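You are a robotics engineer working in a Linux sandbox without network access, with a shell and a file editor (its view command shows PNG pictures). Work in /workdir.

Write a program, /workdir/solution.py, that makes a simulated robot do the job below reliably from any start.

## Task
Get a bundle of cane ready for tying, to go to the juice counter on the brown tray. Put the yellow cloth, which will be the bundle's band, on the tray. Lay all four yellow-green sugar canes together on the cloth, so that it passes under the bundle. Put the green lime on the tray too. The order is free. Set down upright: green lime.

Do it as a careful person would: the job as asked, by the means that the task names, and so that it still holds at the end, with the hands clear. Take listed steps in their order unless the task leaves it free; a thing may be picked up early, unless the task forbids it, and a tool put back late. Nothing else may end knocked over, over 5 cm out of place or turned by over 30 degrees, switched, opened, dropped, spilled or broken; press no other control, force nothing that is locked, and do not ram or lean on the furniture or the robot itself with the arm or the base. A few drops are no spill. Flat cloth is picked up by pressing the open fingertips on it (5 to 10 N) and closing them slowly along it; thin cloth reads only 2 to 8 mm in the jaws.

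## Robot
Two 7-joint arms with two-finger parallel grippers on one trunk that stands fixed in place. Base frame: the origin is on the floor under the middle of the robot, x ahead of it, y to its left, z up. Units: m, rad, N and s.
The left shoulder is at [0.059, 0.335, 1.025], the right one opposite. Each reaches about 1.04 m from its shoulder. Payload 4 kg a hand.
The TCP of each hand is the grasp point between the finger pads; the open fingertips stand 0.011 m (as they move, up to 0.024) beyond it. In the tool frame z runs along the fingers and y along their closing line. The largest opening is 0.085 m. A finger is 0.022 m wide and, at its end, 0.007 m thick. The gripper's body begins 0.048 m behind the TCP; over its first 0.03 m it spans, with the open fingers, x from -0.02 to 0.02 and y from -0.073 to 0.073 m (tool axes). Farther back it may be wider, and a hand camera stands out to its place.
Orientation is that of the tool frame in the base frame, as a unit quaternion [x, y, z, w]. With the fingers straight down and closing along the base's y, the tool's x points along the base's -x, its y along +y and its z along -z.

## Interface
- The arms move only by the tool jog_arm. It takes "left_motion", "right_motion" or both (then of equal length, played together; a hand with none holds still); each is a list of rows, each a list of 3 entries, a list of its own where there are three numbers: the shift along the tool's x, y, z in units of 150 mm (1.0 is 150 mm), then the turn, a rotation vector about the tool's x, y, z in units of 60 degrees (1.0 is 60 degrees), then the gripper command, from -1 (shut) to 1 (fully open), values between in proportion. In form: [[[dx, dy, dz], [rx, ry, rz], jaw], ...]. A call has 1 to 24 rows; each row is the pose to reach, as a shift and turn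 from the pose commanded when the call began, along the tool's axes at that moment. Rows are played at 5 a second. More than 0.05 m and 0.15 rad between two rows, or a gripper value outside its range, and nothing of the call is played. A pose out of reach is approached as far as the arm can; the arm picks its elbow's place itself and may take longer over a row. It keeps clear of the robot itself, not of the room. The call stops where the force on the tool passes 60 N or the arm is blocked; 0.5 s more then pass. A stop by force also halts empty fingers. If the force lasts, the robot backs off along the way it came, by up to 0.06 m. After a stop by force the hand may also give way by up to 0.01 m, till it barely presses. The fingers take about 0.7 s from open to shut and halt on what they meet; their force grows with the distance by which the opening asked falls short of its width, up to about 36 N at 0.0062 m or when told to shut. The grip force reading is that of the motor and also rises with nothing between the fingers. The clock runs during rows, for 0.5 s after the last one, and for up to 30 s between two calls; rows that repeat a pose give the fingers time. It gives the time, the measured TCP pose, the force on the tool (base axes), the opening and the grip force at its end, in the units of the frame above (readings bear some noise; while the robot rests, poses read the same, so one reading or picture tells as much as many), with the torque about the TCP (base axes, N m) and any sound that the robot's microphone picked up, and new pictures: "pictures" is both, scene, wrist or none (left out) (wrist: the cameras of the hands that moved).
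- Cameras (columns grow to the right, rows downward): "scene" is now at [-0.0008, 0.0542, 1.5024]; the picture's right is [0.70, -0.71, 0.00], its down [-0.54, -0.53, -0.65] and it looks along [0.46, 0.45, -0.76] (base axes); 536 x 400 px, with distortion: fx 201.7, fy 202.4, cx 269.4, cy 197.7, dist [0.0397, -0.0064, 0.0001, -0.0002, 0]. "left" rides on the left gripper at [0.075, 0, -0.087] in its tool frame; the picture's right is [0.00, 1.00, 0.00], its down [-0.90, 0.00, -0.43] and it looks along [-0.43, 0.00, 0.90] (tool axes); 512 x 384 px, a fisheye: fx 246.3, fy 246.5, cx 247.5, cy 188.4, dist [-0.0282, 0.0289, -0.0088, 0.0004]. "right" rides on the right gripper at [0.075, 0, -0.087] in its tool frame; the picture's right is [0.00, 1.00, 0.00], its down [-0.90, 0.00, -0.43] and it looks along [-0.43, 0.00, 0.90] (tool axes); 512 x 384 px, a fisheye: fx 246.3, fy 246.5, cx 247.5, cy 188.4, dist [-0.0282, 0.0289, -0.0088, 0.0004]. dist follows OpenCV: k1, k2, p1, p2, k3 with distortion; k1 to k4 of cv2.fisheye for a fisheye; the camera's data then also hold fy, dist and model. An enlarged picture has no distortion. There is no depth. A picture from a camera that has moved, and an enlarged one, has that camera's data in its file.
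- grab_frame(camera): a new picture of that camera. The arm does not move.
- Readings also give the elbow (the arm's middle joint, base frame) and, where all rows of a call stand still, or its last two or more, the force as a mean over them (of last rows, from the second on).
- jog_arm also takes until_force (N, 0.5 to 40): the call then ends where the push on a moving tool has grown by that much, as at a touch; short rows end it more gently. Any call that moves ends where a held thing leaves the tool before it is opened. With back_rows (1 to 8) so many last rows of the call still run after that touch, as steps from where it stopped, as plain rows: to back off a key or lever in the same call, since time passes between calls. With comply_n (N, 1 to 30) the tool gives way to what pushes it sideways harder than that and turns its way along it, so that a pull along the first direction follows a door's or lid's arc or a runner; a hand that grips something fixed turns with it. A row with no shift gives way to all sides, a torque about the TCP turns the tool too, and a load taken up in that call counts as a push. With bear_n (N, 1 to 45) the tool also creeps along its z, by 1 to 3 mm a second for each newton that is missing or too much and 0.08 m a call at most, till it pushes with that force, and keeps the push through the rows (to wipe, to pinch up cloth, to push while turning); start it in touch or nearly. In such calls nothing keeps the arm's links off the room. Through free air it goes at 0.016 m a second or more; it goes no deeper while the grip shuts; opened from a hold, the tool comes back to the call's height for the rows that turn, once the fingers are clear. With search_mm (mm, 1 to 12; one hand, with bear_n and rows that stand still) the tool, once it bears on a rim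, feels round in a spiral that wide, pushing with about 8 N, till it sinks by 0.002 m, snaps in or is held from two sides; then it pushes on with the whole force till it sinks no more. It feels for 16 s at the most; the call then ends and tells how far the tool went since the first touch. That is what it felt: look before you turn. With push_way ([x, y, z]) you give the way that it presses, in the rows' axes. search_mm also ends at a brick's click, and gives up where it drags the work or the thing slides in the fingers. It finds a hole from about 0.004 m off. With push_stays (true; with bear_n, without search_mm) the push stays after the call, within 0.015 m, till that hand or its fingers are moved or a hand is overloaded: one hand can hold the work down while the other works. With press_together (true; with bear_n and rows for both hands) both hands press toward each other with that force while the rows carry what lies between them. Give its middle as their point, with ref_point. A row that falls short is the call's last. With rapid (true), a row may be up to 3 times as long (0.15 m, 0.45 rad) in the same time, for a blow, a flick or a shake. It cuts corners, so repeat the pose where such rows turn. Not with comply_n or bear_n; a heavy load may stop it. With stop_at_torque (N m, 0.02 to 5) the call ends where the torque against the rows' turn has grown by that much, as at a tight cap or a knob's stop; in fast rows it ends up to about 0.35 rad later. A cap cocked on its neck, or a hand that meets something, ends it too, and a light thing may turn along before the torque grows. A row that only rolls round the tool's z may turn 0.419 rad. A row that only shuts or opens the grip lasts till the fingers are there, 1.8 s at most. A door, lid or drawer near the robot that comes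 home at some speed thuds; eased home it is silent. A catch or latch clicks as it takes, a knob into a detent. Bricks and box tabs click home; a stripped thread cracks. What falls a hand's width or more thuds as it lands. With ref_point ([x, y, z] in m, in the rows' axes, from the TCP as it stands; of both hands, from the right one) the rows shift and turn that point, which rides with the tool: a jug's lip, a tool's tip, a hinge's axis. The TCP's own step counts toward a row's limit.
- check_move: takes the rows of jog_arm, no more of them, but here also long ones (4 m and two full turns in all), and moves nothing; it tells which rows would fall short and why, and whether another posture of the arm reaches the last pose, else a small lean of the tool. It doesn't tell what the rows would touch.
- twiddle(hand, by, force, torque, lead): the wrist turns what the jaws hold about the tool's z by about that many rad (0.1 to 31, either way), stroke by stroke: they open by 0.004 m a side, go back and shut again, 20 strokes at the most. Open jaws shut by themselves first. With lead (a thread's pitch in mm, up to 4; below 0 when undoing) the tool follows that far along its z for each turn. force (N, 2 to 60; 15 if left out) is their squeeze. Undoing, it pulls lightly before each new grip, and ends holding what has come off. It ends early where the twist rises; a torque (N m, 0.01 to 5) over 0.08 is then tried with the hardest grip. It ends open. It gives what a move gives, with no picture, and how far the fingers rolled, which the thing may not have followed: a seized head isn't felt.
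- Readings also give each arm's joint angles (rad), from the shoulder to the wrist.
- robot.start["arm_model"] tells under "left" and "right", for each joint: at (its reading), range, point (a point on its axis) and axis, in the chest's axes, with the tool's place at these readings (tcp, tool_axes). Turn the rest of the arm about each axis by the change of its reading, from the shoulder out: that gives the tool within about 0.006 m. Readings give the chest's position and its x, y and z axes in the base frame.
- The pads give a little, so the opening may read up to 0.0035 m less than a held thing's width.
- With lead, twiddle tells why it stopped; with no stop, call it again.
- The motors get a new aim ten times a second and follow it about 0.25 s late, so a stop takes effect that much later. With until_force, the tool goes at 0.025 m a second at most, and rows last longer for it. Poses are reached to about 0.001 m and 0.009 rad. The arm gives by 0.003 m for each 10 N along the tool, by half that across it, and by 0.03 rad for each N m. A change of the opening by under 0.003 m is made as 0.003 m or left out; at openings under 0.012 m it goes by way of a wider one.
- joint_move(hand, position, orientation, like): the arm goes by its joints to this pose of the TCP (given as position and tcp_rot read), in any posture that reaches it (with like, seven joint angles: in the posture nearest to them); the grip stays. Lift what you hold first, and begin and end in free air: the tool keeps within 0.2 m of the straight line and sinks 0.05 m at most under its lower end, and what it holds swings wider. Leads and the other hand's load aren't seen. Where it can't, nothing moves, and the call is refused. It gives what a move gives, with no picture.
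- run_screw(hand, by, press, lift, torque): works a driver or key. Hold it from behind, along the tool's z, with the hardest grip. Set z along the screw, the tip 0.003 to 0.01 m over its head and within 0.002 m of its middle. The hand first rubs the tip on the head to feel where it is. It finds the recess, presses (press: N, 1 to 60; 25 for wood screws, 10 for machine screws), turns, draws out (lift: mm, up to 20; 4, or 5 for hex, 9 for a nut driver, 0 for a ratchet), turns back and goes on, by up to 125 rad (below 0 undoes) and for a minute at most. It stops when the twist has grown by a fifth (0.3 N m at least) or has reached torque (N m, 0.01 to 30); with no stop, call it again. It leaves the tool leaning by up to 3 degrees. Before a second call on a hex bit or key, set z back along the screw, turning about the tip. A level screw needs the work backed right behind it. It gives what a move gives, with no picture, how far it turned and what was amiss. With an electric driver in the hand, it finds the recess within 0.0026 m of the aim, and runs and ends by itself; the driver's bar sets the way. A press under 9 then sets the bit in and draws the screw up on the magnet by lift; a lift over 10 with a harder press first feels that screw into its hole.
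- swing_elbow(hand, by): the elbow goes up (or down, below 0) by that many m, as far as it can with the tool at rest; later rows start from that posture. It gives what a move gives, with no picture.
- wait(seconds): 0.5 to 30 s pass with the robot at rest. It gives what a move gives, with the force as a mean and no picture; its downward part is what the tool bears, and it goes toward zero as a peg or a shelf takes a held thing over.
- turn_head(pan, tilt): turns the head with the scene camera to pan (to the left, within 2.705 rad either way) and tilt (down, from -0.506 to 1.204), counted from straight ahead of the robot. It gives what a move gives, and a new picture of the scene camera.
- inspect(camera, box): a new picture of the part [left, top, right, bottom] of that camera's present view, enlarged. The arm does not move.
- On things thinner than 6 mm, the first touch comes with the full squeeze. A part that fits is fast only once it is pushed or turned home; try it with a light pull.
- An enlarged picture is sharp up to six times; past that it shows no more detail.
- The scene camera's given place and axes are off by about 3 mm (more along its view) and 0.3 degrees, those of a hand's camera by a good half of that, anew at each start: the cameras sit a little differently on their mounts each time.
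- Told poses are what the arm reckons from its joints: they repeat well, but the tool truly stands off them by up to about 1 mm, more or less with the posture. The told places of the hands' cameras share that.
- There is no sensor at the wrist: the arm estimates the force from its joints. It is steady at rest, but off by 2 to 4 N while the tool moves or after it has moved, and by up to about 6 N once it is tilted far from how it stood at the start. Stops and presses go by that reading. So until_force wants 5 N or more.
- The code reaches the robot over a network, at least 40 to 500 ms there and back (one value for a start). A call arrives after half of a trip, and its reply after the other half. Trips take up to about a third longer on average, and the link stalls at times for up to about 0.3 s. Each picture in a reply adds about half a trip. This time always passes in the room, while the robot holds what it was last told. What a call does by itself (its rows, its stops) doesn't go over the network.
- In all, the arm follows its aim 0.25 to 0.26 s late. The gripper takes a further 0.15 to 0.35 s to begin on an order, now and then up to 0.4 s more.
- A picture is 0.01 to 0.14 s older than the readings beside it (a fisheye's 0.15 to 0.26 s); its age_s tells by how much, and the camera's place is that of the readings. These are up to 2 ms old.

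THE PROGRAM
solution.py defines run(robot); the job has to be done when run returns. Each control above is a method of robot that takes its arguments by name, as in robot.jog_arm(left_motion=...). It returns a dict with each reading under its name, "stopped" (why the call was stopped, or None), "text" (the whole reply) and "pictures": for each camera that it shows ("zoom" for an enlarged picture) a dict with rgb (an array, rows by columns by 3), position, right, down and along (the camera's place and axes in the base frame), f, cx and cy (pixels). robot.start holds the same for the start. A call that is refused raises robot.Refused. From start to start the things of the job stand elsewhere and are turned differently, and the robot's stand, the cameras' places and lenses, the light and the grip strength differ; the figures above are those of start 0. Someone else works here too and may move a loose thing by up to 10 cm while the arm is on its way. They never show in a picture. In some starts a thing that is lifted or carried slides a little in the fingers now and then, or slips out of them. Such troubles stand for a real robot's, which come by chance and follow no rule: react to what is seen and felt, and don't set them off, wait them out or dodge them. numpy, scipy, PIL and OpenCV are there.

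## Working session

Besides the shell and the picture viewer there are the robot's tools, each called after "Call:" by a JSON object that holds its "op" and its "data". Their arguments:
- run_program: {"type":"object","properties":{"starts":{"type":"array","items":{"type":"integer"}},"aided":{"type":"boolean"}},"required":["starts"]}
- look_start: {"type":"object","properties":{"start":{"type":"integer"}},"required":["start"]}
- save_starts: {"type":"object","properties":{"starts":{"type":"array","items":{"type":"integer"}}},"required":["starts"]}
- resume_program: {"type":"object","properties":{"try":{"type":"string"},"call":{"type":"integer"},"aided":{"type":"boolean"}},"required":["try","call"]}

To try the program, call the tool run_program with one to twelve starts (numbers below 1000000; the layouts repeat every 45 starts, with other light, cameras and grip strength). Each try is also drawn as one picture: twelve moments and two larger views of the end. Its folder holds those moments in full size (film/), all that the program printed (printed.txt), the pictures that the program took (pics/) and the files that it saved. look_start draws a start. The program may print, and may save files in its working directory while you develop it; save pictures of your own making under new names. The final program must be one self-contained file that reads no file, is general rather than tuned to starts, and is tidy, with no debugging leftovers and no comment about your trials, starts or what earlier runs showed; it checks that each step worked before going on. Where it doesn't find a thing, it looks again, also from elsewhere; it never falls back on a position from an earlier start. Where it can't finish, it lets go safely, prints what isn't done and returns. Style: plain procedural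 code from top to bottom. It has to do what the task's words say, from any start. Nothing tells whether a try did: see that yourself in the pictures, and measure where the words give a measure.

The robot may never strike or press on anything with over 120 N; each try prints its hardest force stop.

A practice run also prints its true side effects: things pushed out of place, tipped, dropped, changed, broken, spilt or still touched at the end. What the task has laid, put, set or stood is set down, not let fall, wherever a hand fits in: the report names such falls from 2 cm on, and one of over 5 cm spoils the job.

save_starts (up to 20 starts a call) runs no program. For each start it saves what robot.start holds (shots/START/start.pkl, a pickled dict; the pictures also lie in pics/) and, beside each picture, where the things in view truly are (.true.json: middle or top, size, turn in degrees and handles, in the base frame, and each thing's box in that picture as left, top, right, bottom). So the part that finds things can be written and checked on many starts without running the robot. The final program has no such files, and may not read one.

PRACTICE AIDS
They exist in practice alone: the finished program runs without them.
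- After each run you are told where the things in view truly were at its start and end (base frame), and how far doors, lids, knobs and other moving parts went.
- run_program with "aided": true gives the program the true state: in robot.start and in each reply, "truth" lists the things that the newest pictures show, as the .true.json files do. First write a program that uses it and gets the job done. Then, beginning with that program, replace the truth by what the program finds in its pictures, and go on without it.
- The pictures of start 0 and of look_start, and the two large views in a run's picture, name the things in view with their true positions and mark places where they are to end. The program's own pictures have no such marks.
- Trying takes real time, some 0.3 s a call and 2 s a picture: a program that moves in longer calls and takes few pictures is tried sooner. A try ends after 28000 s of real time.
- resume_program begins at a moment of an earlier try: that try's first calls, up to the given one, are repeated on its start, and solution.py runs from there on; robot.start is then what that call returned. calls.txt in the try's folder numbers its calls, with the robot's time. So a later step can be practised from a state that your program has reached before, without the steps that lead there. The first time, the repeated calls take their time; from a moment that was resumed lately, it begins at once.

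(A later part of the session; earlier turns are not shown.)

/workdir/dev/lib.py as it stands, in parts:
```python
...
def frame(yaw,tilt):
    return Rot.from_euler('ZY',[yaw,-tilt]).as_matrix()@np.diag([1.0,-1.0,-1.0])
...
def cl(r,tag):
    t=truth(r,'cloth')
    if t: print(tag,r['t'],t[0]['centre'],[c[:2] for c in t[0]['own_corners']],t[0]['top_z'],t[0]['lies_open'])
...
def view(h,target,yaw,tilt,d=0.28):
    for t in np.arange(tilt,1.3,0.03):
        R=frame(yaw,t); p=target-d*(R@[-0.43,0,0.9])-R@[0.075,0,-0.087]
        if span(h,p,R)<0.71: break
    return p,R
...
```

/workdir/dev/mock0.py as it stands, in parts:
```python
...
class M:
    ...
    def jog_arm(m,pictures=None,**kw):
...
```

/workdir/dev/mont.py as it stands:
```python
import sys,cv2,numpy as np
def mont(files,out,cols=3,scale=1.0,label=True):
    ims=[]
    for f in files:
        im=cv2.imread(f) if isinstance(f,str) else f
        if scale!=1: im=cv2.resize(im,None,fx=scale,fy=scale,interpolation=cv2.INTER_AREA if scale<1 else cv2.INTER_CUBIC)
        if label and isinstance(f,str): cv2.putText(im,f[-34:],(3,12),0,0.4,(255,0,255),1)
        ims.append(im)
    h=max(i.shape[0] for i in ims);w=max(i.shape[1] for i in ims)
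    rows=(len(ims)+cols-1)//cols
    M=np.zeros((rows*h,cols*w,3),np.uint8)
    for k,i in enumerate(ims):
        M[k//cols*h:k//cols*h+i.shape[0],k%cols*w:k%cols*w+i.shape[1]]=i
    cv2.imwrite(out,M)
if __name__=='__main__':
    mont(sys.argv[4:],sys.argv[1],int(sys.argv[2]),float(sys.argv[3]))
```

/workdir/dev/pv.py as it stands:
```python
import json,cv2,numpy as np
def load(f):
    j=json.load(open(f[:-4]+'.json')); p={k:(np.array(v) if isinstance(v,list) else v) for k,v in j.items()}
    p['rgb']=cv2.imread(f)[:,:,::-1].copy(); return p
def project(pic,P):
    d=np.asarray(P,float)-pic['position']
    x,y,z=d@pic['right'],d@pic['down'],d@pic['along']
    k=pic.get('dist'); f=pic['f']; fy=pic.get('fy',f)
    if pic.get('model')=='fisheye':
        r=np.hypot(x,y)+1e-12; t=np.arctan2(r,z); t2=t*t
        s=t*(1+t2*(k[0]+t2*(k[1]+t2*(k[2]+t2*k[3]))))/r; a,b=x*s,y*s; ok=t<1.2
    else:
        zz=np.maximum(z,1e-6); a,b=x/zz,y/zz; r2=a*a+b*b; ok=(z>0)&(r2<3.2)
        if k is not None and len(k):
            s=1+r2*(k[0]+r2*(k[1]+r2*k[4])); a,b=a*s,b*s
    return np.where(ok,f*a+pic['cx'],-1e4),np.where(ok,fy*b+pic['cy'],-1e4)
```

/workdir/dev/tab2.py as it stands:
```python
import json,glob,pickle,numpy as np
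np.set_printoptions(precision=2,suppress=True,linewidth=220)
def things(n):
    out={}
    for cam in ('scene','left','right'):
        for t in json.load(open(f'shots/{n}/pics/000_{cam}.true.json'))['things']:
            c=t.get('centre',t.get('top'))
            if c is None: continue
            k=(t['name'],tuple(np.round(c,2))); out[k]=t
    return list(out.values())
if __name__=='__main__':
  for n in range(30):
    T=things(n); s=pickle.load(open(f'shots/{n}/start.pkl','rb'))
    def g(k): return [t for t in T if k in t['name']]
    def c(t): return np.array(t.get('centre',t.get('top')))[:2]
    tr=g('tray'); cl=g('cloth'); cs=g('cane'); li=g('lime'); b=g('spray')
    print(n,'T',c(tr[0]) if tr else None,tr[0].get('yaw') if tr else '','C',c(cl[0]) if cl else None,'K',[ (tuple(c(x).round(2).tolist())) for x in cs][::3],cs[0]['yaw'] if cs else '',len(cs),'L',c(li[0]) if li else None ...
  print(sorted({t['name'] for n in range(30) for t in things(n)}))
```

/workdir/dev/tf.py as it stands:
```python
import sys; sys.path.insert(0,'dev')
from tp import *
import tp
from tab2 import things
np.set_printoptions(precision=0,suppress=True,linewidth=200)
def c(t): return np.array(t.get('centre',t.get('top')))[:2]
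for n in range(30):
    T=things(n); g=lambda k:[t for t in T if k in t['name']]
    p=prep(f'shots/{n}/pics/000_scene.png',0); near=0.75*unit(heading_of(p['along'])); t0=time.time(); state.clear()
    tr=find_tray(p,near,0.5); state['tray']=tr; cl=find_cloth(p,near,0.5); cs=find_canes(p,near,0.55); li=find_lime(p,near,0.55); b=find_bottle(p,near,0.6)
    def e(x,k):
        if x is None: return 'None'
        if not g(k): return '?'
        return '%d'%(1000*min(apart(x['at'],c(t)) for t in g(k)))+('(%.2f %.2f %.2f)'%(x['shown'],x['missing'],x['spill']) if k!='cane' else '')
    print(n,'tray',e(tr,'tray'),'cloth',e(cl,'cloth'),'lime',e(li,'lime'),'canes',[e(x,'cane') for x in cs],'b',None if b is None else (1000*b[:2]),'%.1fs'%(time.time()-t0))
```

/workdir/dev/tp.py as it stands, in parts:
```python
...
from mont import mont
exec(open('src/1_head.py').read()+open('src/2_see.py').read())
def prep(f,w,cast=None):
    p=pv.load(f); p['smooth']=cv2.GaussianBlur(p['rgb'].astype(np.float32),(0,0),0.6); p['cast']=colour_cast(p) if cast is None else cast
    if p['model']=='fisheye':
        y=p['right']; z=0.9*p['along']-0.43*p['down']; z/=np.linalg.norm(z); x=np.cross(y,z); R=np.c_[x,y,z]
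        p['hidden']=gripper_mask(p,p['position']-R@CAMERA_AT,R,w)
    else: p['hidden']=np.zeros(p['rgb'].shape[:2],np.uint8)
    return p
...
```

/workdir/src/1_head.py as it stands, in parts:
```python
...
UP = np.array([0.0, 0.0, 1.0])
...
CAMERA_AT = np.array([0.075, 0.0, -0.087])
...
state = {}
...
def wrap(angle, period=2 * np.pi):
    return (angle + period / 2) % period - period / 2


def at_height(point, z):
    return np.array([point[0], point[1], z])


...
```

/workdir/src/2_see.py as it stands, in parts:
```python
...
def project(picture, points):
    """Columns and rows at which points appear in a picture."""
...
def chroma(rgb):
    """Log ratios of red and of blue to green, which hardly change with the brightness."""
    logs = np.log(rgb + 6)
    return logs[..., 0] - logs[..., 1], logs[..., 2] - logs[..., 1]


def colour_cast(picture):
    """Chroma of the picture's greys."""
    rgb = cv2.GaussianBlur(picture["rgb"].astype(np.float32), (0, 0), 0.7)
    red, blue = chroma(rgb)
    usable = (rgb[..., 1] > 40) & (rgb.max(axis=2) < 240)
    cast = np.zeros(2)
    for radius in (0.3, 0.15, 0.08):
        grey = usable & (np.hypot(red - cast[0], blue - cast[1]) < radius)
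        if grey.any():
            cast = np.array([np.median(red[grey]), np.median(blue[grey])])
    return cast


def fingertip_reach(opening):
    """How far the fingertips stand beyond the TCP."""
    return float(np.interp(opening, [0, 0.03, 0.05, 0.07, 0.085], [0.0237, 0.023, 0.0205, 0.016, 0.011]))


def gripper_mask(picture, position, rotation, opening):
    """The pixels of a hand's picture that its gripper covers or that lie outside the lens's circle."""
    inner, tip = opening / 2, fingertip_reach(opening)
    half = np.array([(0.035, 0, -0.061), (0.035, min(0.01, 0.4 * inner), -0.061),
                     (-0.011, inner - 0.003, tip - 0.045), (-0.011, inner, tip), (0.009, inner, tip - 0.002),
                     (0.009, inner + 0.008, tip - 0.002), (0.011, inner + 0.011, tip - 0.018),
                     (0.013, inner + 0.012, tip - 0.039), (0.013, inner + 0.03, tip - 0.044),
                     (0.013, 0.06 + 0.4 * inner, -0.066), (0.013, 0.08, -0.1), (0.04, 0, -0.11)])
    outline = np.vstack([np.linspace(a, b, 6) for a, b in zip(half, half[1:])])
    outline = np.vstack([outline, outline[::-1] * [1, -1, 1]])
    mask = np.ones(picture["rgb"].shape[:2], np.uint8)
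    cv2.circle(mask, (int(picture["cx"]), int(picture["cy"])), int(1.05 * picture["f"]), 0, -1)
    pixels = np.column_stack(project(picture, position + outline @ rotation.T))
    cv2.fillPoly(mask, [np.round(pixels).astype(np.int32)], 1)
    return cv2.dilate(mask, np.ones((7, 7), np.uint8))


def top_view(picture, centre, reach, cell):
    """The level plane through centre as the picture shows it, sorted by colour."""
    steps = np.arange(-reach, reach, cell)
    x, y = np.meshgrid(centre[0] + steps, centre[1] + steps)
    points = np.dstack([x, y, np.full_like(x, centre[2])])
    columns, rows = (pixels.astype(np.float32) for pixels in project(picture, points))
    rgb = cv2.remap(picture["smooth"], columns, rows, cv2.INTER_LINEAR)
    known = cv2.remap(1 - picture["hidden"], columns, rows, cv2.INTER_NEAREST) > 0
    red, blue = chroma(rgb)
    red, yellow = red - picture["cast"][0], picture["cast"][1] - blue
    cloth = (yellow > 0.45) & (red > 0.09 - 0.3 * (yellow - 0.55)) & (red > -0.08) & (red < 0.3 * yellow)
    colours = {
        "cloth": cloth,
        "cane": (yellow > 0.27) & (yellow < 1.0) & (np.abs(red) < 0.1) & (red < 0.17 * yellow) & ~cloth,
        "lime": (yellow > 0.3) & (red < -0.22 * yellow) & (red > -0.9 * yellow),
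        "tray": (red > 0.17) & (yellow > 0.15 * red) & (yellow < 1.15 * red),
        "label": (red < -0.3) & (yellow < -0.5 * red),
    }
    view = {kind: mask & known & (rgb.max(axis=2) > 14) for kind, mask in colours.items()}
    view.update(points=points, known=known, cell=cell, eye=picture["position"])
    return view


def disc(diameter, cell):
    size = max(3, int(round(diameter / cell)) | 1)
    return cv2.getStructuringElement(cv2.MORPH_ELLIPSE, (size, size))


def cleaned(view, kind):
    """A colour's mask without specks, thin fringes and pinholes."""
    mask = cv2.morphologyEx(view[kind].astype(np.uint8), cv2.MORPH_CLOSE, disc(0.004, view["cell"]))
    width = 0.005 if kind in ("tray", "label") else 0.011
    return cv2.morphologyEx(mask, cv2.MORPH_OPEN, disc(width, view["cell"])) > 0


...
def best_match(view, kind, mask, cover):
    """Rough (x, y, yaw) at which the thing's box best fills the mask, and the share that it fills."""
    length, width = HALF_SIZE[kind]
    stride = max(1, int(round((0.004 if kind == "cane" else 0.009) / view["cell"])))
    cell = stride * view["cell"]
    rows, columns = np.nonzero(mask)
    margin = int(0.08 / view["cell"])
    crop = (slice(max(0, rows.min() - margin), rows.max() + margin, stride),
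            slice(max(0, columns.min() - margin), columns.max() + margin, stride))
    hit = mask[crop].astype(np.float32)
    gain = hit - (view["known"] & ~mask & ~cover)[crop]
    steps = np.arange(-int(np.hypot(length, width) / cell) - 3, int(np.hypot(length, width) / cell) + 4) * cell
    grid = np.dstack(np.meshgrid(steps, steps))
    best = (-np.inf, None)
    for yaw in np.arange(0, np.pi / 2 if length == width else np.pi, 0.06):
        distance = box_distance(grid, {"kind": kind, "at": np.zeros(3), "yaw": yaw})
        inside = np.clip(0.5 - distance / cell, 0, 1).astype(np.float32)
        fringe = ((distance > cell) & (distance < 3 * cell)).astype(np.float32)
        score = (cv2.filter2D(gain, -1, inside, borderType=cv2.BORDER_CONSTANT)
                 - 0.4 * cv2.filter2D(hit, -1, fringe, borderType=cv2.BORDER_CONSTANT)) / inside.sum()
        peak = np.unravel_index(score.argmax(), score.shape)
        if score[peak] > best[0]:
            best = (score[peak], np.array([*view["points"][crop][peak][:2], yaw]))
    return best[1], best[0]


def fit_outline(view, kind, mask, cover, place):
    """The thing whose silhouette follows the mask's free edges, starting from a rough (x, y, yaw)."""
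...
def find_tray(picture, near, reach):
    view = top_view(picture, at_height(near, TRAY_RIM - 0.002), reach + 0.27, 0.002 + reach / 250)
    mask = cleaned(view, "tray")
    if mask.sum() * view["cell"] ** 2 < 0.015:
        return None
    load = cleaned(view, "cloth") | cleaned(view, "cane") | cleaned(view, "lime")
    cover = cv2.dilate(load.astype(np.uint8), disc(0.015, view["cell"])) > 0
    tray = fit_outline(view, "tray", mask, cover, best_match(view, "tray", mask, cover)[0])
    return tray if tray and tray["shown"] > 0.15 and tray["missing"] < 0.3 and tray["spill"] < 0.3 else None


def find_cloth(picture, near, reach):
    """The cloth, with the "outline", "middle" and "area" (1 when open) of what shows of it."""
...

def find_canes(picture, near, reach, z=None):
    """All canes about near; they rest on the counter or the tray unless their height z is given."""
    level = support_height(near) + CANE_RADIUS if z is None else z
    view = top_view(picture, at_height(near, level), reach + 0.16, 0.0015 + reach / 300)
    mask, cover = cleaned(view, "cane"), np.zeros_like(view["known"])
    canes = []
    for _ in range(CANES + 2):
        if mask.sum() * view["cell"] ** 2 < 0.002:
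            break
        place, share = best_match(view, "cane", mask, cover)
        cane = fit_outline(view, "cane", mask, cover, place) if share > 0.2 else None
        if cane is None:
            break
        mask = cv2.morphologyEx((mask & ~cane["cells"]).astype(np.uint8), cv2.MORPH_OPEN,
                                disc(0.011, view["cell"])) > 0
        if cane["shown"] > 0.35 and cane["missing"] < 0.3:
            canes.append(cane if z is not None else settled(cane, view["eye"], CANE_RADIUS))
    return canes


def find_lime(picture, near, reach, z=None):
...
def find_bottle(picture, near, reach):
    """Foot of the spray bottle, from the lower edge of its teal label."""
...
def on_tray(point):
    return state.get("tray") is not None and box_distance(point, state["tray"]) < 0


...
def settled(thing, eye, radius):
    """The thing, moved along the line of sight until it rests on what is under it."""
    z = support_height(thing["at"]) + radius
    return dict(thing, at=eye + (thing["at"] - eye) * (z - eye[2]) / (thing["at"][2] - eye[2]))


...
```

```bash
cd /workdir; python3 - <<'EOF'
s=open('src/2_see.py').read()
s=s.replace('''        "label": (red''','''        "deep brown": (red - 0.6 * yellow > 0.18) & (yellow > 0.3 * red) & (red < 0.6),
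        "label": (red''')
s=s.replace('''    gain = hit - (view["known"] & ~mask & ~cover)[crop]''','''    gain = hit - (view["known"] & (mask == 0) & ~cover)[crop]''')
s=s.replace('''    tray = fit_outline(view, "tray", mask, cover, best_match(view, "tray", mask, cover)[0])
    return tray if tray and tray["shown"] > 0.15 and tray["missing"] < 0.3 and tray["spill"] < 0.3 else None''','''    weights = mask * np.where(view["deep brown"], 1.0, 0.25)  # reflections in the counter are paler
    tray = fit_outline(view, "tray", mask, cover, best_match(view, "tray", weights, cover)[0])
    return tray if tray and tray["shown"] > 0.15 and tray["missing"] < 0.3 and tray["spill"] < 0.4 else None''')
open('src/2_see.py','w').write(s)
EOF
python3 dev/tf.py | cut -c1-32 | paste - - -
cat > dev/tw.py <<'EOF'
import sys,re; sys.path.insert(0,'dev')
from tp import *
from tab2 import things
np.set_printoptions(precision=3,suppress=True,linewidth=200)
def c(t): return np.array(t.get('centre',t.get('top')))
def opening(p):
    best=None
    for w in (0,0.028,0.035,0.04,0.047,0.052,0.066,0.07,0.085):
        y=p['right']; z=0.9*p['along']-0.43*p['down']; z/=np.linalg.norm(z); R=np.c_[np.cross(y,z),y,z]
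        m=gripper_mask(p,p['position']-R@CAMERA_AT,R,w)[205:300,100:400]>0; g=p['rgb'][205:300,100:400].astype(float).max(2)
        e=g[m].mean()/g[~m].mean()
        if best is None or e<best[0]: best=(e,w)
    return best[1]
def fmt(x): return 'None' if x is None else '(%.3f %.3f %.0f|%.2f %.2f %.2f)'%(*x['at'][:2],np.degrees(wrap(x['yaw'],np.pi)),x['shown'],x['missing'],x['spill'])
def hit(p):
    d=p['along']; return p['position']+d*(0.91-p['position'][2])/d[2]
if __name__=='__main__':
  for n in map(int,sys.argv[1:]):
    T=things(n); g=lambda k:[t for t in T if k in t['name']]
    t=g('tray')[0]; print('TRAY',c(t),t['yaw']); state['tray']={'kind':'tray','at':c(t),'yaw':np.radians(t['yaw'])+np.pi/2}
    l=sorted(glob.glob(f'runs/008_start{n}/pics/*left.png')); cast=colour_cast(pv.load(l[1]))
    for f in l[2:]:
        p=pv.load(f); w=opening(p); p=prep(f,w,cast)
        if not on_tray(hit(p)): continue
        t0=time.time(); tr=find_tray(p,state['tray']['at'],0.1); cl=find_cloth(p,state['tray']['at'],0.15); cs=find_canes(p,state['tray']['at'],0.15); li=find_lime(p,state['tray']['at'],0.2)
        print(f[-12:-9],w,'h%.2f'%(p['position'][2]-0.9),'T',fmt(tr),'C',fmt(cl),'' if cl is None else '%.2f'%cl['area'],'L',None if li is None else li['at'][:2],'K',*sorted('(%.3f %.3f %.0f)'%(*x['at'][:2],np.degrees(wrap(x['yaw'],np.pi))) for x in cs),'%.1fs'%(time.time()-t0))
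EOF
python3 dev/tw.py 3; grep -E "laid|pushed|turned|dragged" runs/008_start3/printed.txt | cut -c1-220
```

```text
0 tray 253(0.36 0.27 0.12) cloth	1 tray 33(0.80 0.20 0.32) cloth 	2 tray 10(0.84 0.16 0.28) cloth 
3 tray 48(0.74 0.26 0.29) cloth 	4 tray None cloth 12(0.89 0.11 0	5 tray None cloth 7(0.96 0.04 0.
6 tray 173(0.75 0.20 0.29) cloth	7 tray None cloth 9(0.99 0.01 0.	8 tray 258(0.30 0.23 0.12) cloth
9 tray 12(0.71 0.29 0.26) cloth 	10 tray 13(0.79 0.21 0.28) cloth	11 tray 74(0.83 0.17 0.37) cloth
12 tray None cloth 4(0.97 0.03 0	13 tray 13(0.79 0.21 0.38) cloth	14 tray None cloth 6(0.86 0.14 0
15 tray 209(0.75 0.19 0.32) clot	16 tray 12(0.92 0.08 0.38) cloth	17 tray None cloth 4(0.94 0.06 0
18 tray 7(0.78 0.22 0.31) cloth 	19 tray 191(0.78 0.18 0.35) clot	20 tray 11(0.92 0.08 0.31) cloth
21 tray None cloth 8(0.94 0.06 0	22 tray 17(0.82 0.18 0.35) cloth	23 tray 13(0.78 0.22 0.34) cloth
24 tray None cloth 4(0.98 0.02 0	25 tray 142(0.80 0.20 0.23) clot	26 tray None cloth 5(0.98 0.02 0
27 tray 130(0.84 0.16 0.37) clot	28 tray 10(0.87 0.13 0.37) cloth	29 tray None cloth 12(0.99 0.01 
TRAY [0.71  0.34  0.904] 180.0
011 0 h0.20 T (0.704 0.329 -89|0.52 0.00 0.00) C (0.649 0.077 62|0.67 0.03 0.00) 0.57 L None K 0.2s
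014 0.085 h0.33 T (0.717 0.336 90|0.52 0.00 0.26) C (0.670 0.314 29|0.92 0.02 0.00) 0.93 L [0.95  0.125] K 0.2s
019 0.085 h0.33 T (0.717 0.342 90|0.51 0.00 0.32) C (0.707 0.282 90|0.90 0.02 0.00) 0.92 L [0.949 0.124] K 0.2s
026 0.052 h0.19 T (0.717 0.349 -90|0.19 0.00 0.02) C (0.707 0.279 -90|0.23 0.00 0.00) 0.23 L None K 0.2s
030 0.07 h0.20 T (0.717 0.349 -90|0.22 0.00 0.02) C (0.707 0.269 90|0.21 0.00 0.00) 0.21 L [0.769 0.466] K 0.2s
047 0 h0.17 T (0.846 0.354 -86|0.30 0.02 0.13) C (0.708 0.281 -89|0.60 0.04 0.00) 0.61 L [0.77  0.469] K (0.847 0.344 -1) 0.3s
051 0.04 h0.18 T (0.718 0.332 89|0.36 0.05 0.19) C (0.707 0.282 0|0.62 0.01 0.00) 0.63 L [0.769 0.47 ] K (0.711 0.344 -0) 0.3s
068 0 h0.17 T (0.816 0.328 89|0.31 0.03 0.12) C (0.706 0.281 1|0.46 0.03 0.00) 0.47 L [0.769 0.469] K (0.711 0.348 -1) (0.835 0.303 -1) 0.4s
072 0.028 h0.18 T (0.718 0.336 89|0.37 0.05 0.12) C (0.706 0.282 1|0.45 0.01 0.00) 0.46 L [0.769 0.47 ] K (0.710 0.303 -0) (0.711 0.348 -1) 0.4s
088 0 h0.17 T (0.717 0.334 89|0.36 0.04 0.07) C (0.706 0.281 1|0.36 0.03 0.00) 0.37 L [0.77  0.476] K (0.711 0.305 -1) (0.711 0.348 -2) (0.849 0.262 -1) 0.6s
092 0.028 h0.18 T (0.717 0.335 89|0.38 0.03 0.05) C (0.705 0.281 1|0.36 0.01 0.00) 0.37 L [0.77  0.472] K (0.710 0.261 -1) (0.710 0.305 -1) (0.710 0.348 -2) 0.6s
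108 0 h0.17 T (0.872 0.287 1|0.16 0.01 0.09) C (0.706 0.282 1|0.26 0.04 0.02) 0.28 L None K (0.710 0.264 -1) (0.710 0.307 -1) (0.710 0.347 -2) (0.830 0.221 0) 0.7s
111 0.04 h0.18 T (0.717 0.335 89|0.34 0.02 0.06) C (0.706 0.281 2|0.32 0.01 0.02) 0.33 L None K (0.709 0.218 0) (0.709 0.346 -2) (0.710 0.264 0) (0.710 0.307 -2) 0.8s
113 0 h0.30 T (0.716 0.345 -90|0.45 0.00 0.19) C (0.705 0.282 1|0.37 0.02 0.00) 0.37 L [0.77  0.467] K (0.708 0.218 0) (0.709 0.263 -0) (0.710 0.305 -2) (0.710 0.346 -2) 0.7s
116 0 h0.30 T (0.717 0.345 -90|0.47 0.00 0.27) C (0.706 0.284 1|0.32 0.06 0.00) 0.32 L [0.77  0.467] K (0.709 0.239 -1) (0.710 0.268 -0) (0.710 0.303 -1) (0.710 0.346 -2) 0.7s
120 0 h0.31 T (0.717 0.345 -90|0.49 0.00 0.23) C (0.706 0.268 -90|0.30 0.10 0.00) 0.30 L [0.77  0.467] K (0.710 0.233 -0) (0.710 0.261 -0) (0.711 0.288 -0) (0.711 0.318 0) 0.7s
dragged 31.8 [0.673, 0.315, 0.906] [[0.704, 0.463], [0.531, 0.361], [0.632, 0.17], [0.821, 0.278]] 0.921 1.0
turned t 37.6 left [0.709  0.2804 0.9178] F [-1.3, 0.7, 3.6] open 0.0853 q [ 0.   0.8 -0.1  1.1  0.   1.1  0.2]
turned 39.6 [0.71, 0.282, 0.905] [[0.81, 0.396], [0.604, 0.395], [0.603, 0.175], [0.821, 0.178]] 0.913 1.0
laid [([0.711, 0.345, 0.919], -91.0, 90), ([0.71, 0.303, 0.919], -91.0, 90), ([0.71, 0.262, 0.919], -90.0, 90), ([0.709, 0.217, 0.919], -90.0, 90)]
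laid 204.3 [0.71, 0.282, 0.905] [[0.811, 0.396], [0.604, 0.395], [0.603, 0.175], [0.821, 0.178]] 0.912 1.0
pushed t 208.2 left [0.7066 0.2113 0.9354] F [-2.6, -2.4, 0.0] open 0.0 q [-2.5 -1.1 -1.8  1.  -1.1  1.5  0.3]
pushed [([0.711, 0.345, 0.919], -91.0, 90), ([0.71, 0.303, 0.919], -91.0, 90), ([0.711, 0.267, 0.919], -90.0, 90), ([0.709, 0.237, 0.919], -90.0, 90)]
pushed 210.6 [0.71, 0.287, 0.905] [[0.812, 0.396], [0.604, 0.395], [0.603, 0.189], [0.821, 0.189]] 0.912 0.96
pushed t 214.7 left [0.7064 0.3434 0.9353] F [-1.5, 2.0, 1.7] open 0.0 q [-2.7 -1.1 -1.8  1.  -1.1  1.5  0.6]
pushed [([0.711, 0.318, 0.919], -90.0, 90), ([0.711, 0.289, 0.919], -90.0, 90), ([0.711, 0.26, 0.919], -90.0, 90), ([0.71, 0.231, 0.919], -90.0, 90)]
pushed 216.9 [0.71, 0.276, 0.905] [[0.816, 0.379], [0.601, 0.374], [0.604, 0.182], [0.822, 0.185]] 0.913 0.91
```

```bash
cd /workdir; python3 - <<'EOF'
import sys; sys.path.insert(0,'dev')
from tp import *
ims=[]
for n,i,w,T in ((3,'019',0.085,(0.71,0.34)),(15,'018',0.085,(0.66,0.34)),(3,'051',0.035,(0.71,0.34))):
    l=sorted(glob.glob(f'runs/008_start{n}/pics/*left.png')); f=f'runs/008_start{n}/pics/{i}_left.png'
    p=prep(f,w,colour_cast(pv.load(l[1]))); v=top_view(p,at_height(T,0.916),0.25,0.001)
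    col,row=(x.astype(np.float32) for x in project(p,v['points'])); im=cv2.remap(p['rgb'][:,:,::-1].copy(),col,row,1); im=(255*(im/255.)**0.7).astype(np.uint8)
    cs,_=cv2.findContours(cleaned(v,'tray').astype(np.uint8),cv2.RETR_LIST,cv2.CHAIN_APPROX_NONE); cv2.drawContours(im,cs,-1,(255,0,0),1)
    cv2.rectangle(im,(100,50),(400,450),(0,255,0),1); ims.append(np.ascontiguousarray(im.transpose(1,0,2)[::-1,::-1]))
mont(ims,'/tmp/a.png',3,1)
EOF
```

```text
(no output)
```

View /tmp/a.png

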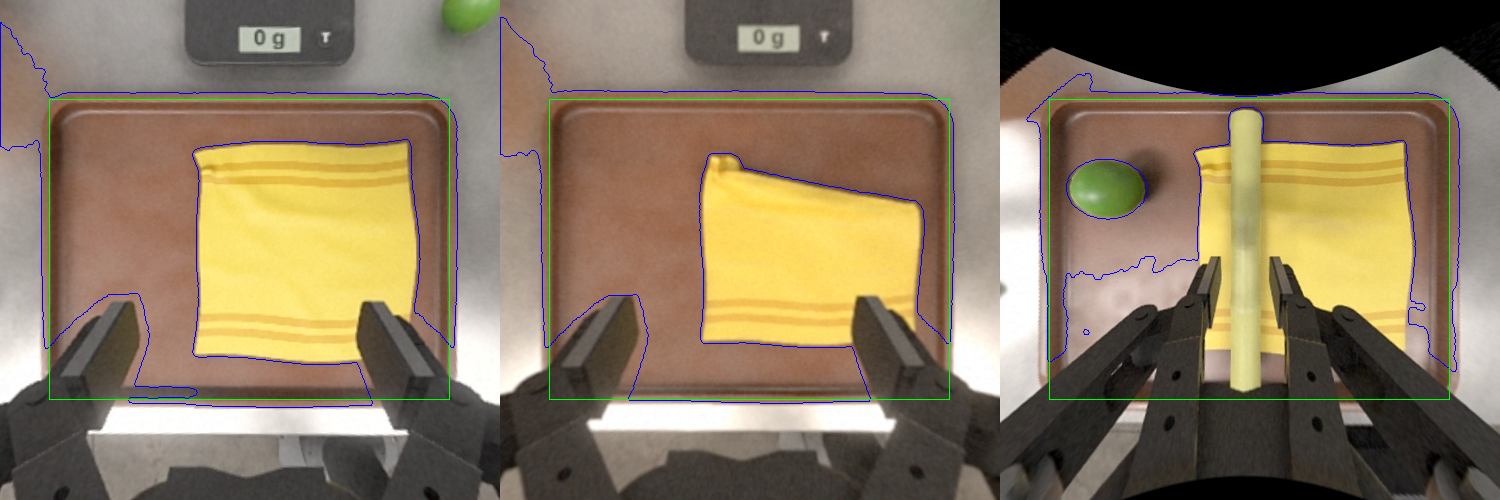

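```bash
cd /workdir; python3 - <<'EOF'
import sys; sys.path.insert(0,'dev')
from tp import *
np.set_printoptions(precision=2,suppress=True,linewidth=220)
print('mm   ',np.arange(-12,13,2))
for n,i,w,T in ((3,'019',0.085,(0.71,0.34)),(15,'018',0.085,(0.66,0.34)),(28,'019',0.085,(0.66,0.29))):
    l=sorted(glob.glob(f'runs/008_start{n}/pics/*left.png')); f=f'runs/008_start{n}/pics/{i}_left.png'
    p=prep(f,w,colour_cast(pv.load(l[1])))
    for name,N,h,rng in (('far',(1,0),0.15,0.1),('right',(0,-1),0.2,0.04),('near',(-1,0),0.15,0.06)):
        N=np.array([*N,0.]); Tn=np.cross(UP,N)
        P=at_height(T,0.917)+N*(h+np.arange(-12,13,2)[:,None,None]/1000)+Tn*np.linspace(-rng,rng,40)[None,:,None]
        col,row=(x.astype(np.float32) for x in project(p,P)); rgb=cv2.remap(p['smooth'],col,row,1); r,b=chroma(rgb)
        print(n,name,'r',(r-p['cast'][0]).mean(1),'G',rgb[...,1].mean(1).astype(int))
EOF
```

```text
mm    [-12 -10  -8  -6  -4  -2   0   2   4   6   8  10  12]
3 far r [0.31 0.42 0.49 0.48 0.4  0.32 0.34 0.37 0.33 0.21 0.08 0.02 0.01] G [83 59 50 49 64 89 87 78 75 73 75 78 80]
3 right r [0.31 0.35 0.43 0.46 0.45 0.36 0.34 0.36 0.33 0.26 0.14 0.05 0.01] G [ 65  55  44  43  47  68  77  76  78  84  98 109 112]
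3 near r [ 0.3   0.3   0.3   0.32  0.35  0.4   0.36  0.33  0.31  0.24  0.11  0.01 -0.01] G [ 48  40  37  37  37  41  64  88  98 112 155 224 238]
15 far r [0.28 0.33 0.42 0.46 0.43 0.35 0.32 0.35 0.35 0.27 0.16 0.07 0.03] G [82 70 55 49 55 73 83 80 78 79 77 77 79]
15 right r [0.41 0.46 0.48 0.43 0.37 0.35 0.33 0.27 0.16 0.07 0.03 0.01 0.01] G [ 44  39  40  49  65  73  76  83  97 111 118 121 122]
15 near r [ 0.21  0.22  0.32  0.37  0.33  0.33  0.33  0.24  0.1  -0.   -0.04 -0.04 -0.04] G [ 57  54  40  44  66  80  85 101 149 207 229 230 229]
28 far r [0.31 0.28 0.34 0.45 0.49 0.45 0.36 0.32 0.35 0.36 0.3  0.17 0.06] G [70 79 62 46 42 46 65 77 72 66 66 69 71]
28 right r [0.33 0.33 0.36 0.43 0.45 0.45 0.39 0.33 0.33 0.31 0.24 0.14 0.06] G [52 49 40 32 29 32 45 63 67 69 76 88 99]
28 near r [0.29 0.24 0.25 0.32 0.38 0.37 0.34 0.33 0.28 0.16 0.07 0.03 0.02] G [ 34  32  31  27  28  44  70  78  87 121 185 216 219]
```

```bash
cd /workdir; python3 - <<'EOF'
import sys; sys.path.insert(0,'dev')
from tab2 import things
for t in things(0):
    if any(k in t['name'] for k in ('spray','lime','dispenser')): print({k:v for k,v in t.items() if k!='box'})
EOF
grep -h "stopped" runs/008*/printed.txt | sort | uniq -c | sort -rn | cut -c1-170 | head -8; grep -h "down" runs/008_start3/printed.txt | head -9; cat > /tmp/b.py <<'EOF'
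import sys; sys.path.insert(0,'dev')
from tw import *
for n,B in ((3,(1.045,0.05)),(15,(0.995,0.05)),(28,(0.995,0.0)),(0,(0.668,0.739))):
    l=sorted(glob.glob(f'runs/008_start{n}/pics/*left.png')); cast=colour_cast(pv.load(l[1]))
    for f in l[1:9]+[f'runs/008_start{n}/pics/003_scene.png']:
        p=pv.load(f); p=prep(f,0.07,cast if 'left' in f else None); b=find_bottle(p,np.array(B),0.25)
        print(n,f[-12:-9],None if b is None else ((b[:2]-B)*1000).round(),end='; ')
    print()
EOF
python3 /tmp/b.py
```

```text
{'name': 'green lime', 'centre': [0.82, 0.568, 0.926], 'size': [0.052, 0.052, 0.052], 'yaw': 142.0, 'tilt': 0, 'foot_top_z': [0.9, 0.952]}
{'name': 'spray bottle', 'centre': [0.668, 0.739, 1.035], 'size': [0.111, 0.058, 0.27], 'yaw': -45.0, 'tilt': 0, 'foot_top_z': [0.9, 1.17]}
     22 stopped stopped in row 4 (left hand): the force on the tool changed by as much as was asked; the commanded pose now li
     11 stopped stopped in row 4 (right hand): the force on the tool changed by as much as was asked; the commanded pose now l
      5 stopped stopped in row 5 (left hand): the force on the tool changed by as much as was asked; the commanded pose now li
      1 stopped stopped in row 6 (left hand): the force on the tool changed by as much as was asked; the commanded pose now li
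      1 stopped stopped in row 5 (right hand): the force on the tool changed by as much as was asked; the commanded pose now l
      1 stopped stopped in row 5 (left hand): the force on the tool passed its limit at 60 N (the readings are from after the 
      1 stopped stopped in row 4 (left hand): the force on the tool passed its limit at 60 N (the readings are from after the 
      1 stopped stopped in row 2 (left hand): the force on the tool passed its limit at 60 N (the readings are from after the 
   down [ 0.0003 -0.0003 -0.0003] [-0.3, -1.6, -0.6]
   down [0.0006 0.0007 0.0009] [-0.1, 0.2, 1.4]
   down [ 0.0004 -0.0003 -0.0016] [0.3, 0.8, -0.3]
   down [-0.0002  0.      0.0002] [-0.7, 0.6, -1.3]
   down [ 0.     -0.0005 -0.0011] [-0.2, -0.1, 0.9]
   down [ 0.001  -0.0007  0.0001] [-0.9, -0.7, 1.2]
   down [ 0.0002  0.0001 -0.0017] [-0.5, -1.0, 1.9]
   down [0.0008 0.     0.0004] [0.9, 0.1, -1.0]
   down [-0.0002 -0.0004 -0.0015] [-1.9, -0.1, -0.1]
3 003 [12. -1.]; 3 004 [12. -2.]; 3 005 None; 3 011 None; 3 014 [-3. -1.]; 3 019 [-4.  1.]; 3 020 [ 9. -4.]; 3 022 [14.  3.]; 3 03_ [15.  3.]; 
15 003 [14. -1.]; 15 004 [14. -1.]; 15 005 None; 15 010 None; 15 013 [-5.  3.]; 15 018 [-5. -1.]; 15 019 [21.  1.]; 15 021 None; 15 03_ [ 18. -18.]; 
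28 003 [15. -3.]; 28 004 [14. -2.]; 28 005 None; 28 011 None; 28 014 [ 1. -3.]; 28 019 [ 1. -3.]; 28 021 [ 8. -3.]; 28 022 [ 9. -5.]; 28 03_ [ 14. -15.]; 
0 003 [6. 6.]; 0 004 [5. 6.]; 0 005 None; 0 011 None; 0 014 [-1. -3.]; 0 019 [-1. -3.]; 0 021 None; 0 022 None; 0 03_ [18.  5.]; 
```

```bash
cd /workdir; python3 dev/mont.py /tmp/a.png 3 0.9 runs/008_start3/pics/020_left.png runs/008_start15/pics/019_left.png runs/008_start15/pics/021_left.png
```

```text
(no output)
```

View /tmp/a.png

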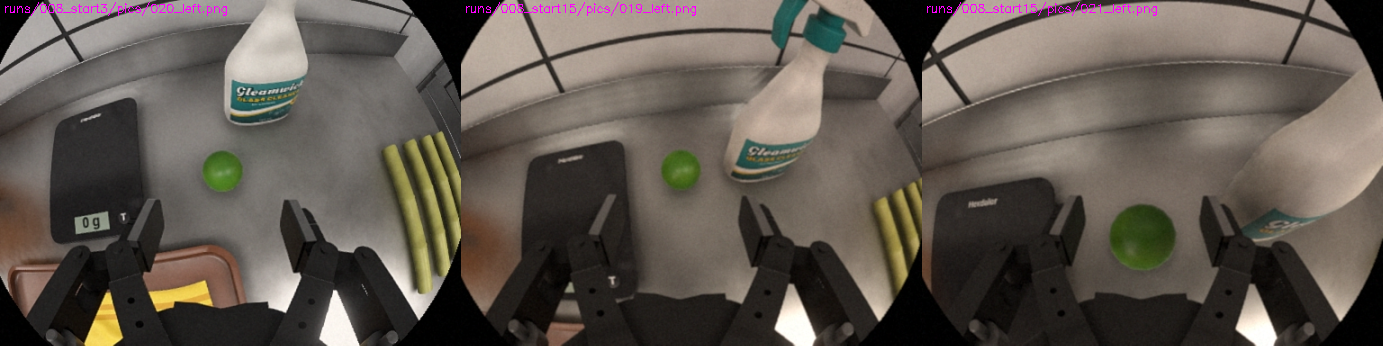

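```bash
cd /workdir; cat > src/1_head.py <<'EOF'
"""Get a bundle of cane ready for tying.

The cloth is drawn onto the tray by one corner and squared up, the lime is set down beside it, and
the four canes are laid across the cloth and pushed together. What the hand at the tray cannot reach
is first brought nearer by the other hand. The tray is looked at after every step, and what is seen
there decides the next one.

Lengths are in m and angles in rad, in the base frame. A thing is a dict with its "kind", its middle
"at" and its "yaw", the direction of its first size. A waypoint is (position, rotation, opening).
"""
import cv2
import numpy as np
from scipy.optimize import least_squares
from scipy.spatial.transform import Rotation

UP = np.array([0.0, 0.0, 1.0])

# The things
COUNTER = 0.90
TRAY_FLOOR = COUNTER + 0.004
TRAY_RIM = COUNTER + 0.018
RIM_WIDTH = 0.0205
CLOTH_THICKNESS = 0.0015
CANE_RADIUS = 0.0145
LIME_RADIUS = 0.026
HALF_SIZE = {"tray": (0.2065, 0.1565), "cloth": (0.11, 0.11), "cane": (0.13, CANE_RADIUS),
             "lime": (LIME_RADIUS, LIME_RADIUS), "bottle": (0.03, 0.055)}
CANES = 4

# The robot
SIDE = {"left": 1, "right": -1}
OTHER = {"left": "right", "right": "left"}
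WRIST_TO_TCP = 0.309
WRIST_REACH = 0.71
MOST_TILT = 1.15
FULL_OPENING = 0.085
HALF_FINGER = 0.011
FINGER_THICKNESS = 0.007
CAMERA_AT = np.array([0.075, 0.0, -0.087])
CAMERA_ALONG = np.array([-0.43, 0.0, 0.90])

# The handling
CARRY_HEIGHT = 0.04
SLOT_PITCH = 0.042  # a cane and room for a finger
LEAST_TILT = {"cane": 0.3, "lime": 0.75}  # the lime may lie at the back, under what hangs on the wall
PINCH_INSET = 0.03

state = {}


class Trouble(Exception):
    """A step went wrong: the hands let go and the counter is looked at anew."""


# ---------------------------------------------------------------- geometry

def unit(heading):
    return np.array([np.cos(heading), np.sin(heading), 0.0])


def heading_of(vector):
    return float(np.arctan2(vector[1], vector[0]))


def wrap(angle, period=2 * np.pi):
    return (angle + period / 2) % period - period / 2


def at_height(point, z):
    return np.array([point[0], point[1], z])


def apart(a, b):
    return float(np.hypot(a[0] - b[0], a[1] - b[1]))


def local(points, origin, heading):
    """Offsets of points from the origin: along the heading, and to its left."""
    offset = np.asarray(points)[..., :2] - origin[:2]
    return offset @ unit(heading)[:2], offset @ unit(heading + np.pi / 2)[:2]


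def box_distance(points, thing):
    """Distance of points from a thing's outline seen from above; below 0 inside."""
    along, across = local(points, thing["at"], thing["yaw"])
    half = HALF_SIZE[thing["kind"]]
    dx, dy = np.abs(along) - half[0], np.abs(across) - half[1]
    return np.hypot(np.maximum(dx, 0), np.maximum(dy, 0)) + np.minimum(np.maximum(dx, dy), 0)


def gap(thing, other):
    """Free space between a cane or the lime and another thing."""
    length, radius = HALF_SIZE[thing["kind"]]
    axis = thing["at"] + np.linspace(-1, 1, 25)[:, None] * (length - radius) * unit(thing["yaw"])
    return box_distance(axis, other).min() - radius


def on_tray(point, margin=0.0):
    return state["tray"] is not None and box_distance(point, state["tray"]) < -margin


def support_height(point):
    return TRAY_FLOOR if on_tray(point) else COUNTER


# ---------------------------------------------------------------- moving

def pose(hand):
    reading = state["reading"]
    return np.array(reading[hand + "_position"]), Rotation.from_quat(reading[hand + "_tcp_rot"]).as_matrix()


def opening_of(hand):
    return state["reading"][hand + "_opening"]


def holds(hand):
    """Whether something keeps the jaws wider than they were told."""
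    asked = state["jaw"][hand]
    return opening_of(hand) > asked + (0.004 if asked else 0.001)


def radial(hand, point):
    return heading_of(point - state["shoulder"][hand])


def tool_frame(heading, tilt):
    """Fingers down, leaning forward along the heading and closing across it; the camera is on top."""
    return Rotation.from_euler("ZY", [heading, -tilt]).as_matrix() @ np.diag([1.0, -1.0, -1.0])


def fingertip_reach(opening):
    """How far the fingertips stand beyond the TCP."""
    return float(np.interp(opening, [0, 0.03, 0.05, 0.07, 0.085], [0.0237, 0.023, 0.0205, 0.016, 0.011]))


def tips_at(point, rotation, opening):
    """Waypoint with the lowest edge of the fingertips at the point."""
    drop = HALF_FINGER * abs(rotation[2, 0]) + (opening / 2 + FINGER_THICKNESS) * abs(rotation[2, 1])
    return point - fingertip_reach(opening) * rotation[:, 2] + drop * UP, rotation, opening


def raised(waypoint, height):
    return waypoint[0] + height * UP, waypoint[1], waypoint[2]


def here(hand):
    return (*pose(hand), state["jaw"][hand])


def reaches(hand, position, rotation):
    return np.linalg.norm(position - WRIST_TO_TCP * rotation[:, 2] - state["shoulder"][hand]) < WRIST_REACH


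def least_tilt(hand, point, heading, lowest):
    """The least tilt at which the fingers get to the point and a little above it; inf if none will do."""
    for tilt in np.arange(lowest, MOST_TILT, 0.02):
        rotation = tool_frame(heading, tilt)
        if reaches(hand, point + 0.045 * UP - 0.015 * rotation[:, 2], rotation):
            return tilt
    return np.inf


def leaning(hand, point, heading):
    """Waypoint with the shut fingertips at the point, the tool leaning outward as far as reach needs."""
    axis = np.cross(unit(radial(hand, point)), UP)
    for lean in np.arange(0, MOST_TILT, 0.02):
        waypoint = tips_at(point, Rotation.from_rotvec(lean * axis).as_matrix() @ tool_frame(heading, 0.15), 0)
        if reaches(hand, *waypoint[:2]):
            break
    return waypoint


def looking_at(hand, target, heading, lowest, distance):
    """Waypoint with the target in the middle of the hand's picture."""
    for tilt in np.arange(min(lowest, MOST_TILT), MOST_TILT + 0.15, 0.03):
        rotation = tool_frame(heading, tilt)
        position = target - rotation @ (distance * CAMERA_ALONG + CAMERA_AT)
        if reaches(hand, position, rotation):
            break
    return position, rotation, FULL_OPENING


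def standby(hand):
    heading = state["ahead"] + 0.45 * SIDE[hand]
    position = at_height(state["shoulder"][hand] + 0.5 * unit(heading), COUNTER + 0.22)
    return position, tool_frame(state["ahead"], 0.3), FULL_OPENING


def way_to(hand, waypoint):
    """Path to a waypoint that first lifts a low hand clear of the things."""
    rise = COUNTER + 0.1 - pose(hand)[0][2]
    return [raised(here(hand), rise), waypoint] if rise > 0.01 else [waypoint]


def rows_along(hand, path, step):
    """The path cut into short rows; the tool rolls the way that suits its last joint."""
    position, rotation = pose(hand)
    joint = state["reading"][hand + "_joint angles"][6]
    rows = []
    for goal, goal_rotation, opening in path:
        turn = Rotation.from_matrix(rotation.T @ goal_rotation)
        roll = min(2 * np.arctan2(*turn.as_quat()[2:]) + 2 * np.pi * np.arange(-1, 2),
                   key=lambda angle: abs(joint + SIDE[hand] * angle) + 0.5 * abs(angle))
        swing = (turn * Rotation.from_rotvec([0, 0, -roll])).as_rotvec()
        count = int(max(np.linalg.norm(goal - position) / step, np.hypot(np.linalg.norm(swing), roll) / 0.14)) + 1
        for share in np.arange(1, count + 1) / count:
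            part = Rotation.from_rotvec(share * swing) * Rotation.from_rotvec([0, 0, share * roll])
            rows.append((position + share * (goal - position), rotation @ part.as_matrix(), opening))
        position, rotation, joint = goal, goal_rotation, joint + SIDE[hand] * roll
    return rows


def jog_row(base, row):
    return [(base[1].T @ (row[0] - base[0]) / 0.15).tolist(),
            (Rotation.from_matrix(base[1].T @ row[1]).as_rotvec() / np.radians(60)).tolist(),
            float(np.clip(2 * row[2] / FULL_OPENING - 1, -1, 1))]


def move(robot, paths, step=0.045, pictures="none", **guard):
    """Take each hand in paths through its waypoints. Only a guarded move may end early."""
    rows = {hand: rows_along(hand, path, step) for hand, path in paths.items()}
    count = max(map(len, rows.values())) + (0 if guard else 2)
    rows = {hand: rows[hand] + rows[hand][-1:] * (count - len(rows[hand])) for hand in rows}
    base = {hand: pose(hand) for hand in rows}
    for first in range(0, count, 24):
        last = min(first + 24, count)
        motions = {hand + "_motion": [jog_row(base[hand], row) for row in rows[hand][first:last]] for hand in rows}
        reply = state["reading"] = robot.jog_arm(**motions, pictures=pictures if last == count else "none", **guard)
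        base = {hand: rows[hand][last - 1] for hand in rows}
        state["jaw"].update({hand: base[hand][2] for hand in rows})
        if reply["stopped"] and guard:
            return
        if reply["stopped"]:
            raise Trouble(reply["stopped"])
    for hand in rows:
        if not guard and np.linalg.norm(pose(hand)[0] - base[hand][0]) > 0.03:
            raise Trouble(f"the {hand} hand fell short")


def set_jaws(robot, hand, opening):
    """Open or shut the jaws on the spot, and give them time to get there."""
    row = (*pose(hand), opening)
    state["reading"] = robot.jog_arm(**{hand + "_motion": [jog_row(row, row)]}, pictures="none")
    state["jaw"][hand] = opening


def lower(robot, hand, waypoint, slack):
    """Go down gently until the tool touches, and return how far above the waypoint that was.

    The force reading wanders, so a touch more than slack above it is tried once more, a little harder.
    """
    for force in (5, 8):
        move(robot, {hand: [waypoint]}, step=0.005, until_force=force)
        height = pose(hand)[0][2] - waypoint[0][2]
        if height < slack:
            break
    return height


EOF
python3 - <<'EOF'
s=open('/workdir/src/2_see.py').read()
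a=s.index('def fingertip_reach'); b=s.index('def gripper_mask'); s=s[:a]+s[b:]
a=s.index('def colour_cast'); b=s.index('def gripper_mask')
s=s[:a]+'''def colour_cast(rgb, earlier):
    """Chroma of a picture's greys, sought near the camera's earlier one if there is any."""
    red, blue = chroma(rgb)
    usable = (rgb[..., 1] > 40) & (rgb.max(axis=2) < 240)
    cast = np.zeros(2) if earlier is None else earlier
    for radius in (0.3, 0.15, 0.08) if earlier is None else (0.07,):
        grey = usable & (np.hypot(red - cast[0], blue - cast[1]) < radius)
        if grey.sum() > 3000:
            cast = np.array([np.median(red[grey]), np.median(blue[grey])])
    return cast


'''+s[b:]
s=s.replace('''def gripper_mask(picture, position, rotation, opening):
    """The pixels of a hand's picture that its gripper covers or that lie outside the lens's circle."""
    inner, tip = opening / 2, fingertip_reach(opening)
''','''def gripper_mask(picture, hand):
    """The pixels of a hand's picture that its gripper covers or that lie outside the lens's circle."""
    position, rotation = pose(hand)
    inner, tip = opening_of(hand) / 2, fingertip_reach(opening_of(hand))
''')
s=s.replace('''def top_view(''','''def arms_mask(picture):
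    """The pixels of the head's picture that the arms cover."""
    mask = np.zeros(picture["rgb"].shape[:2], np.uint8)
    for hand in SIDE:
        position, rotation = pose(hand)
        joints = [state["shoulder"][hand], np.array(state["reading"][hand + "_elbow"]),
                  position - WRIST_TO_TCP * rotation[:, 2], position - 0.04 * rotation[:, 2]]
        for point in np.vstack([np.linspace(a, b, 12) for a, b in zip(joints, joints[1:])]):
            column, row = project(picture, point)
            depth = max(0.15, (point - picture["position"]) @ picture["along"])
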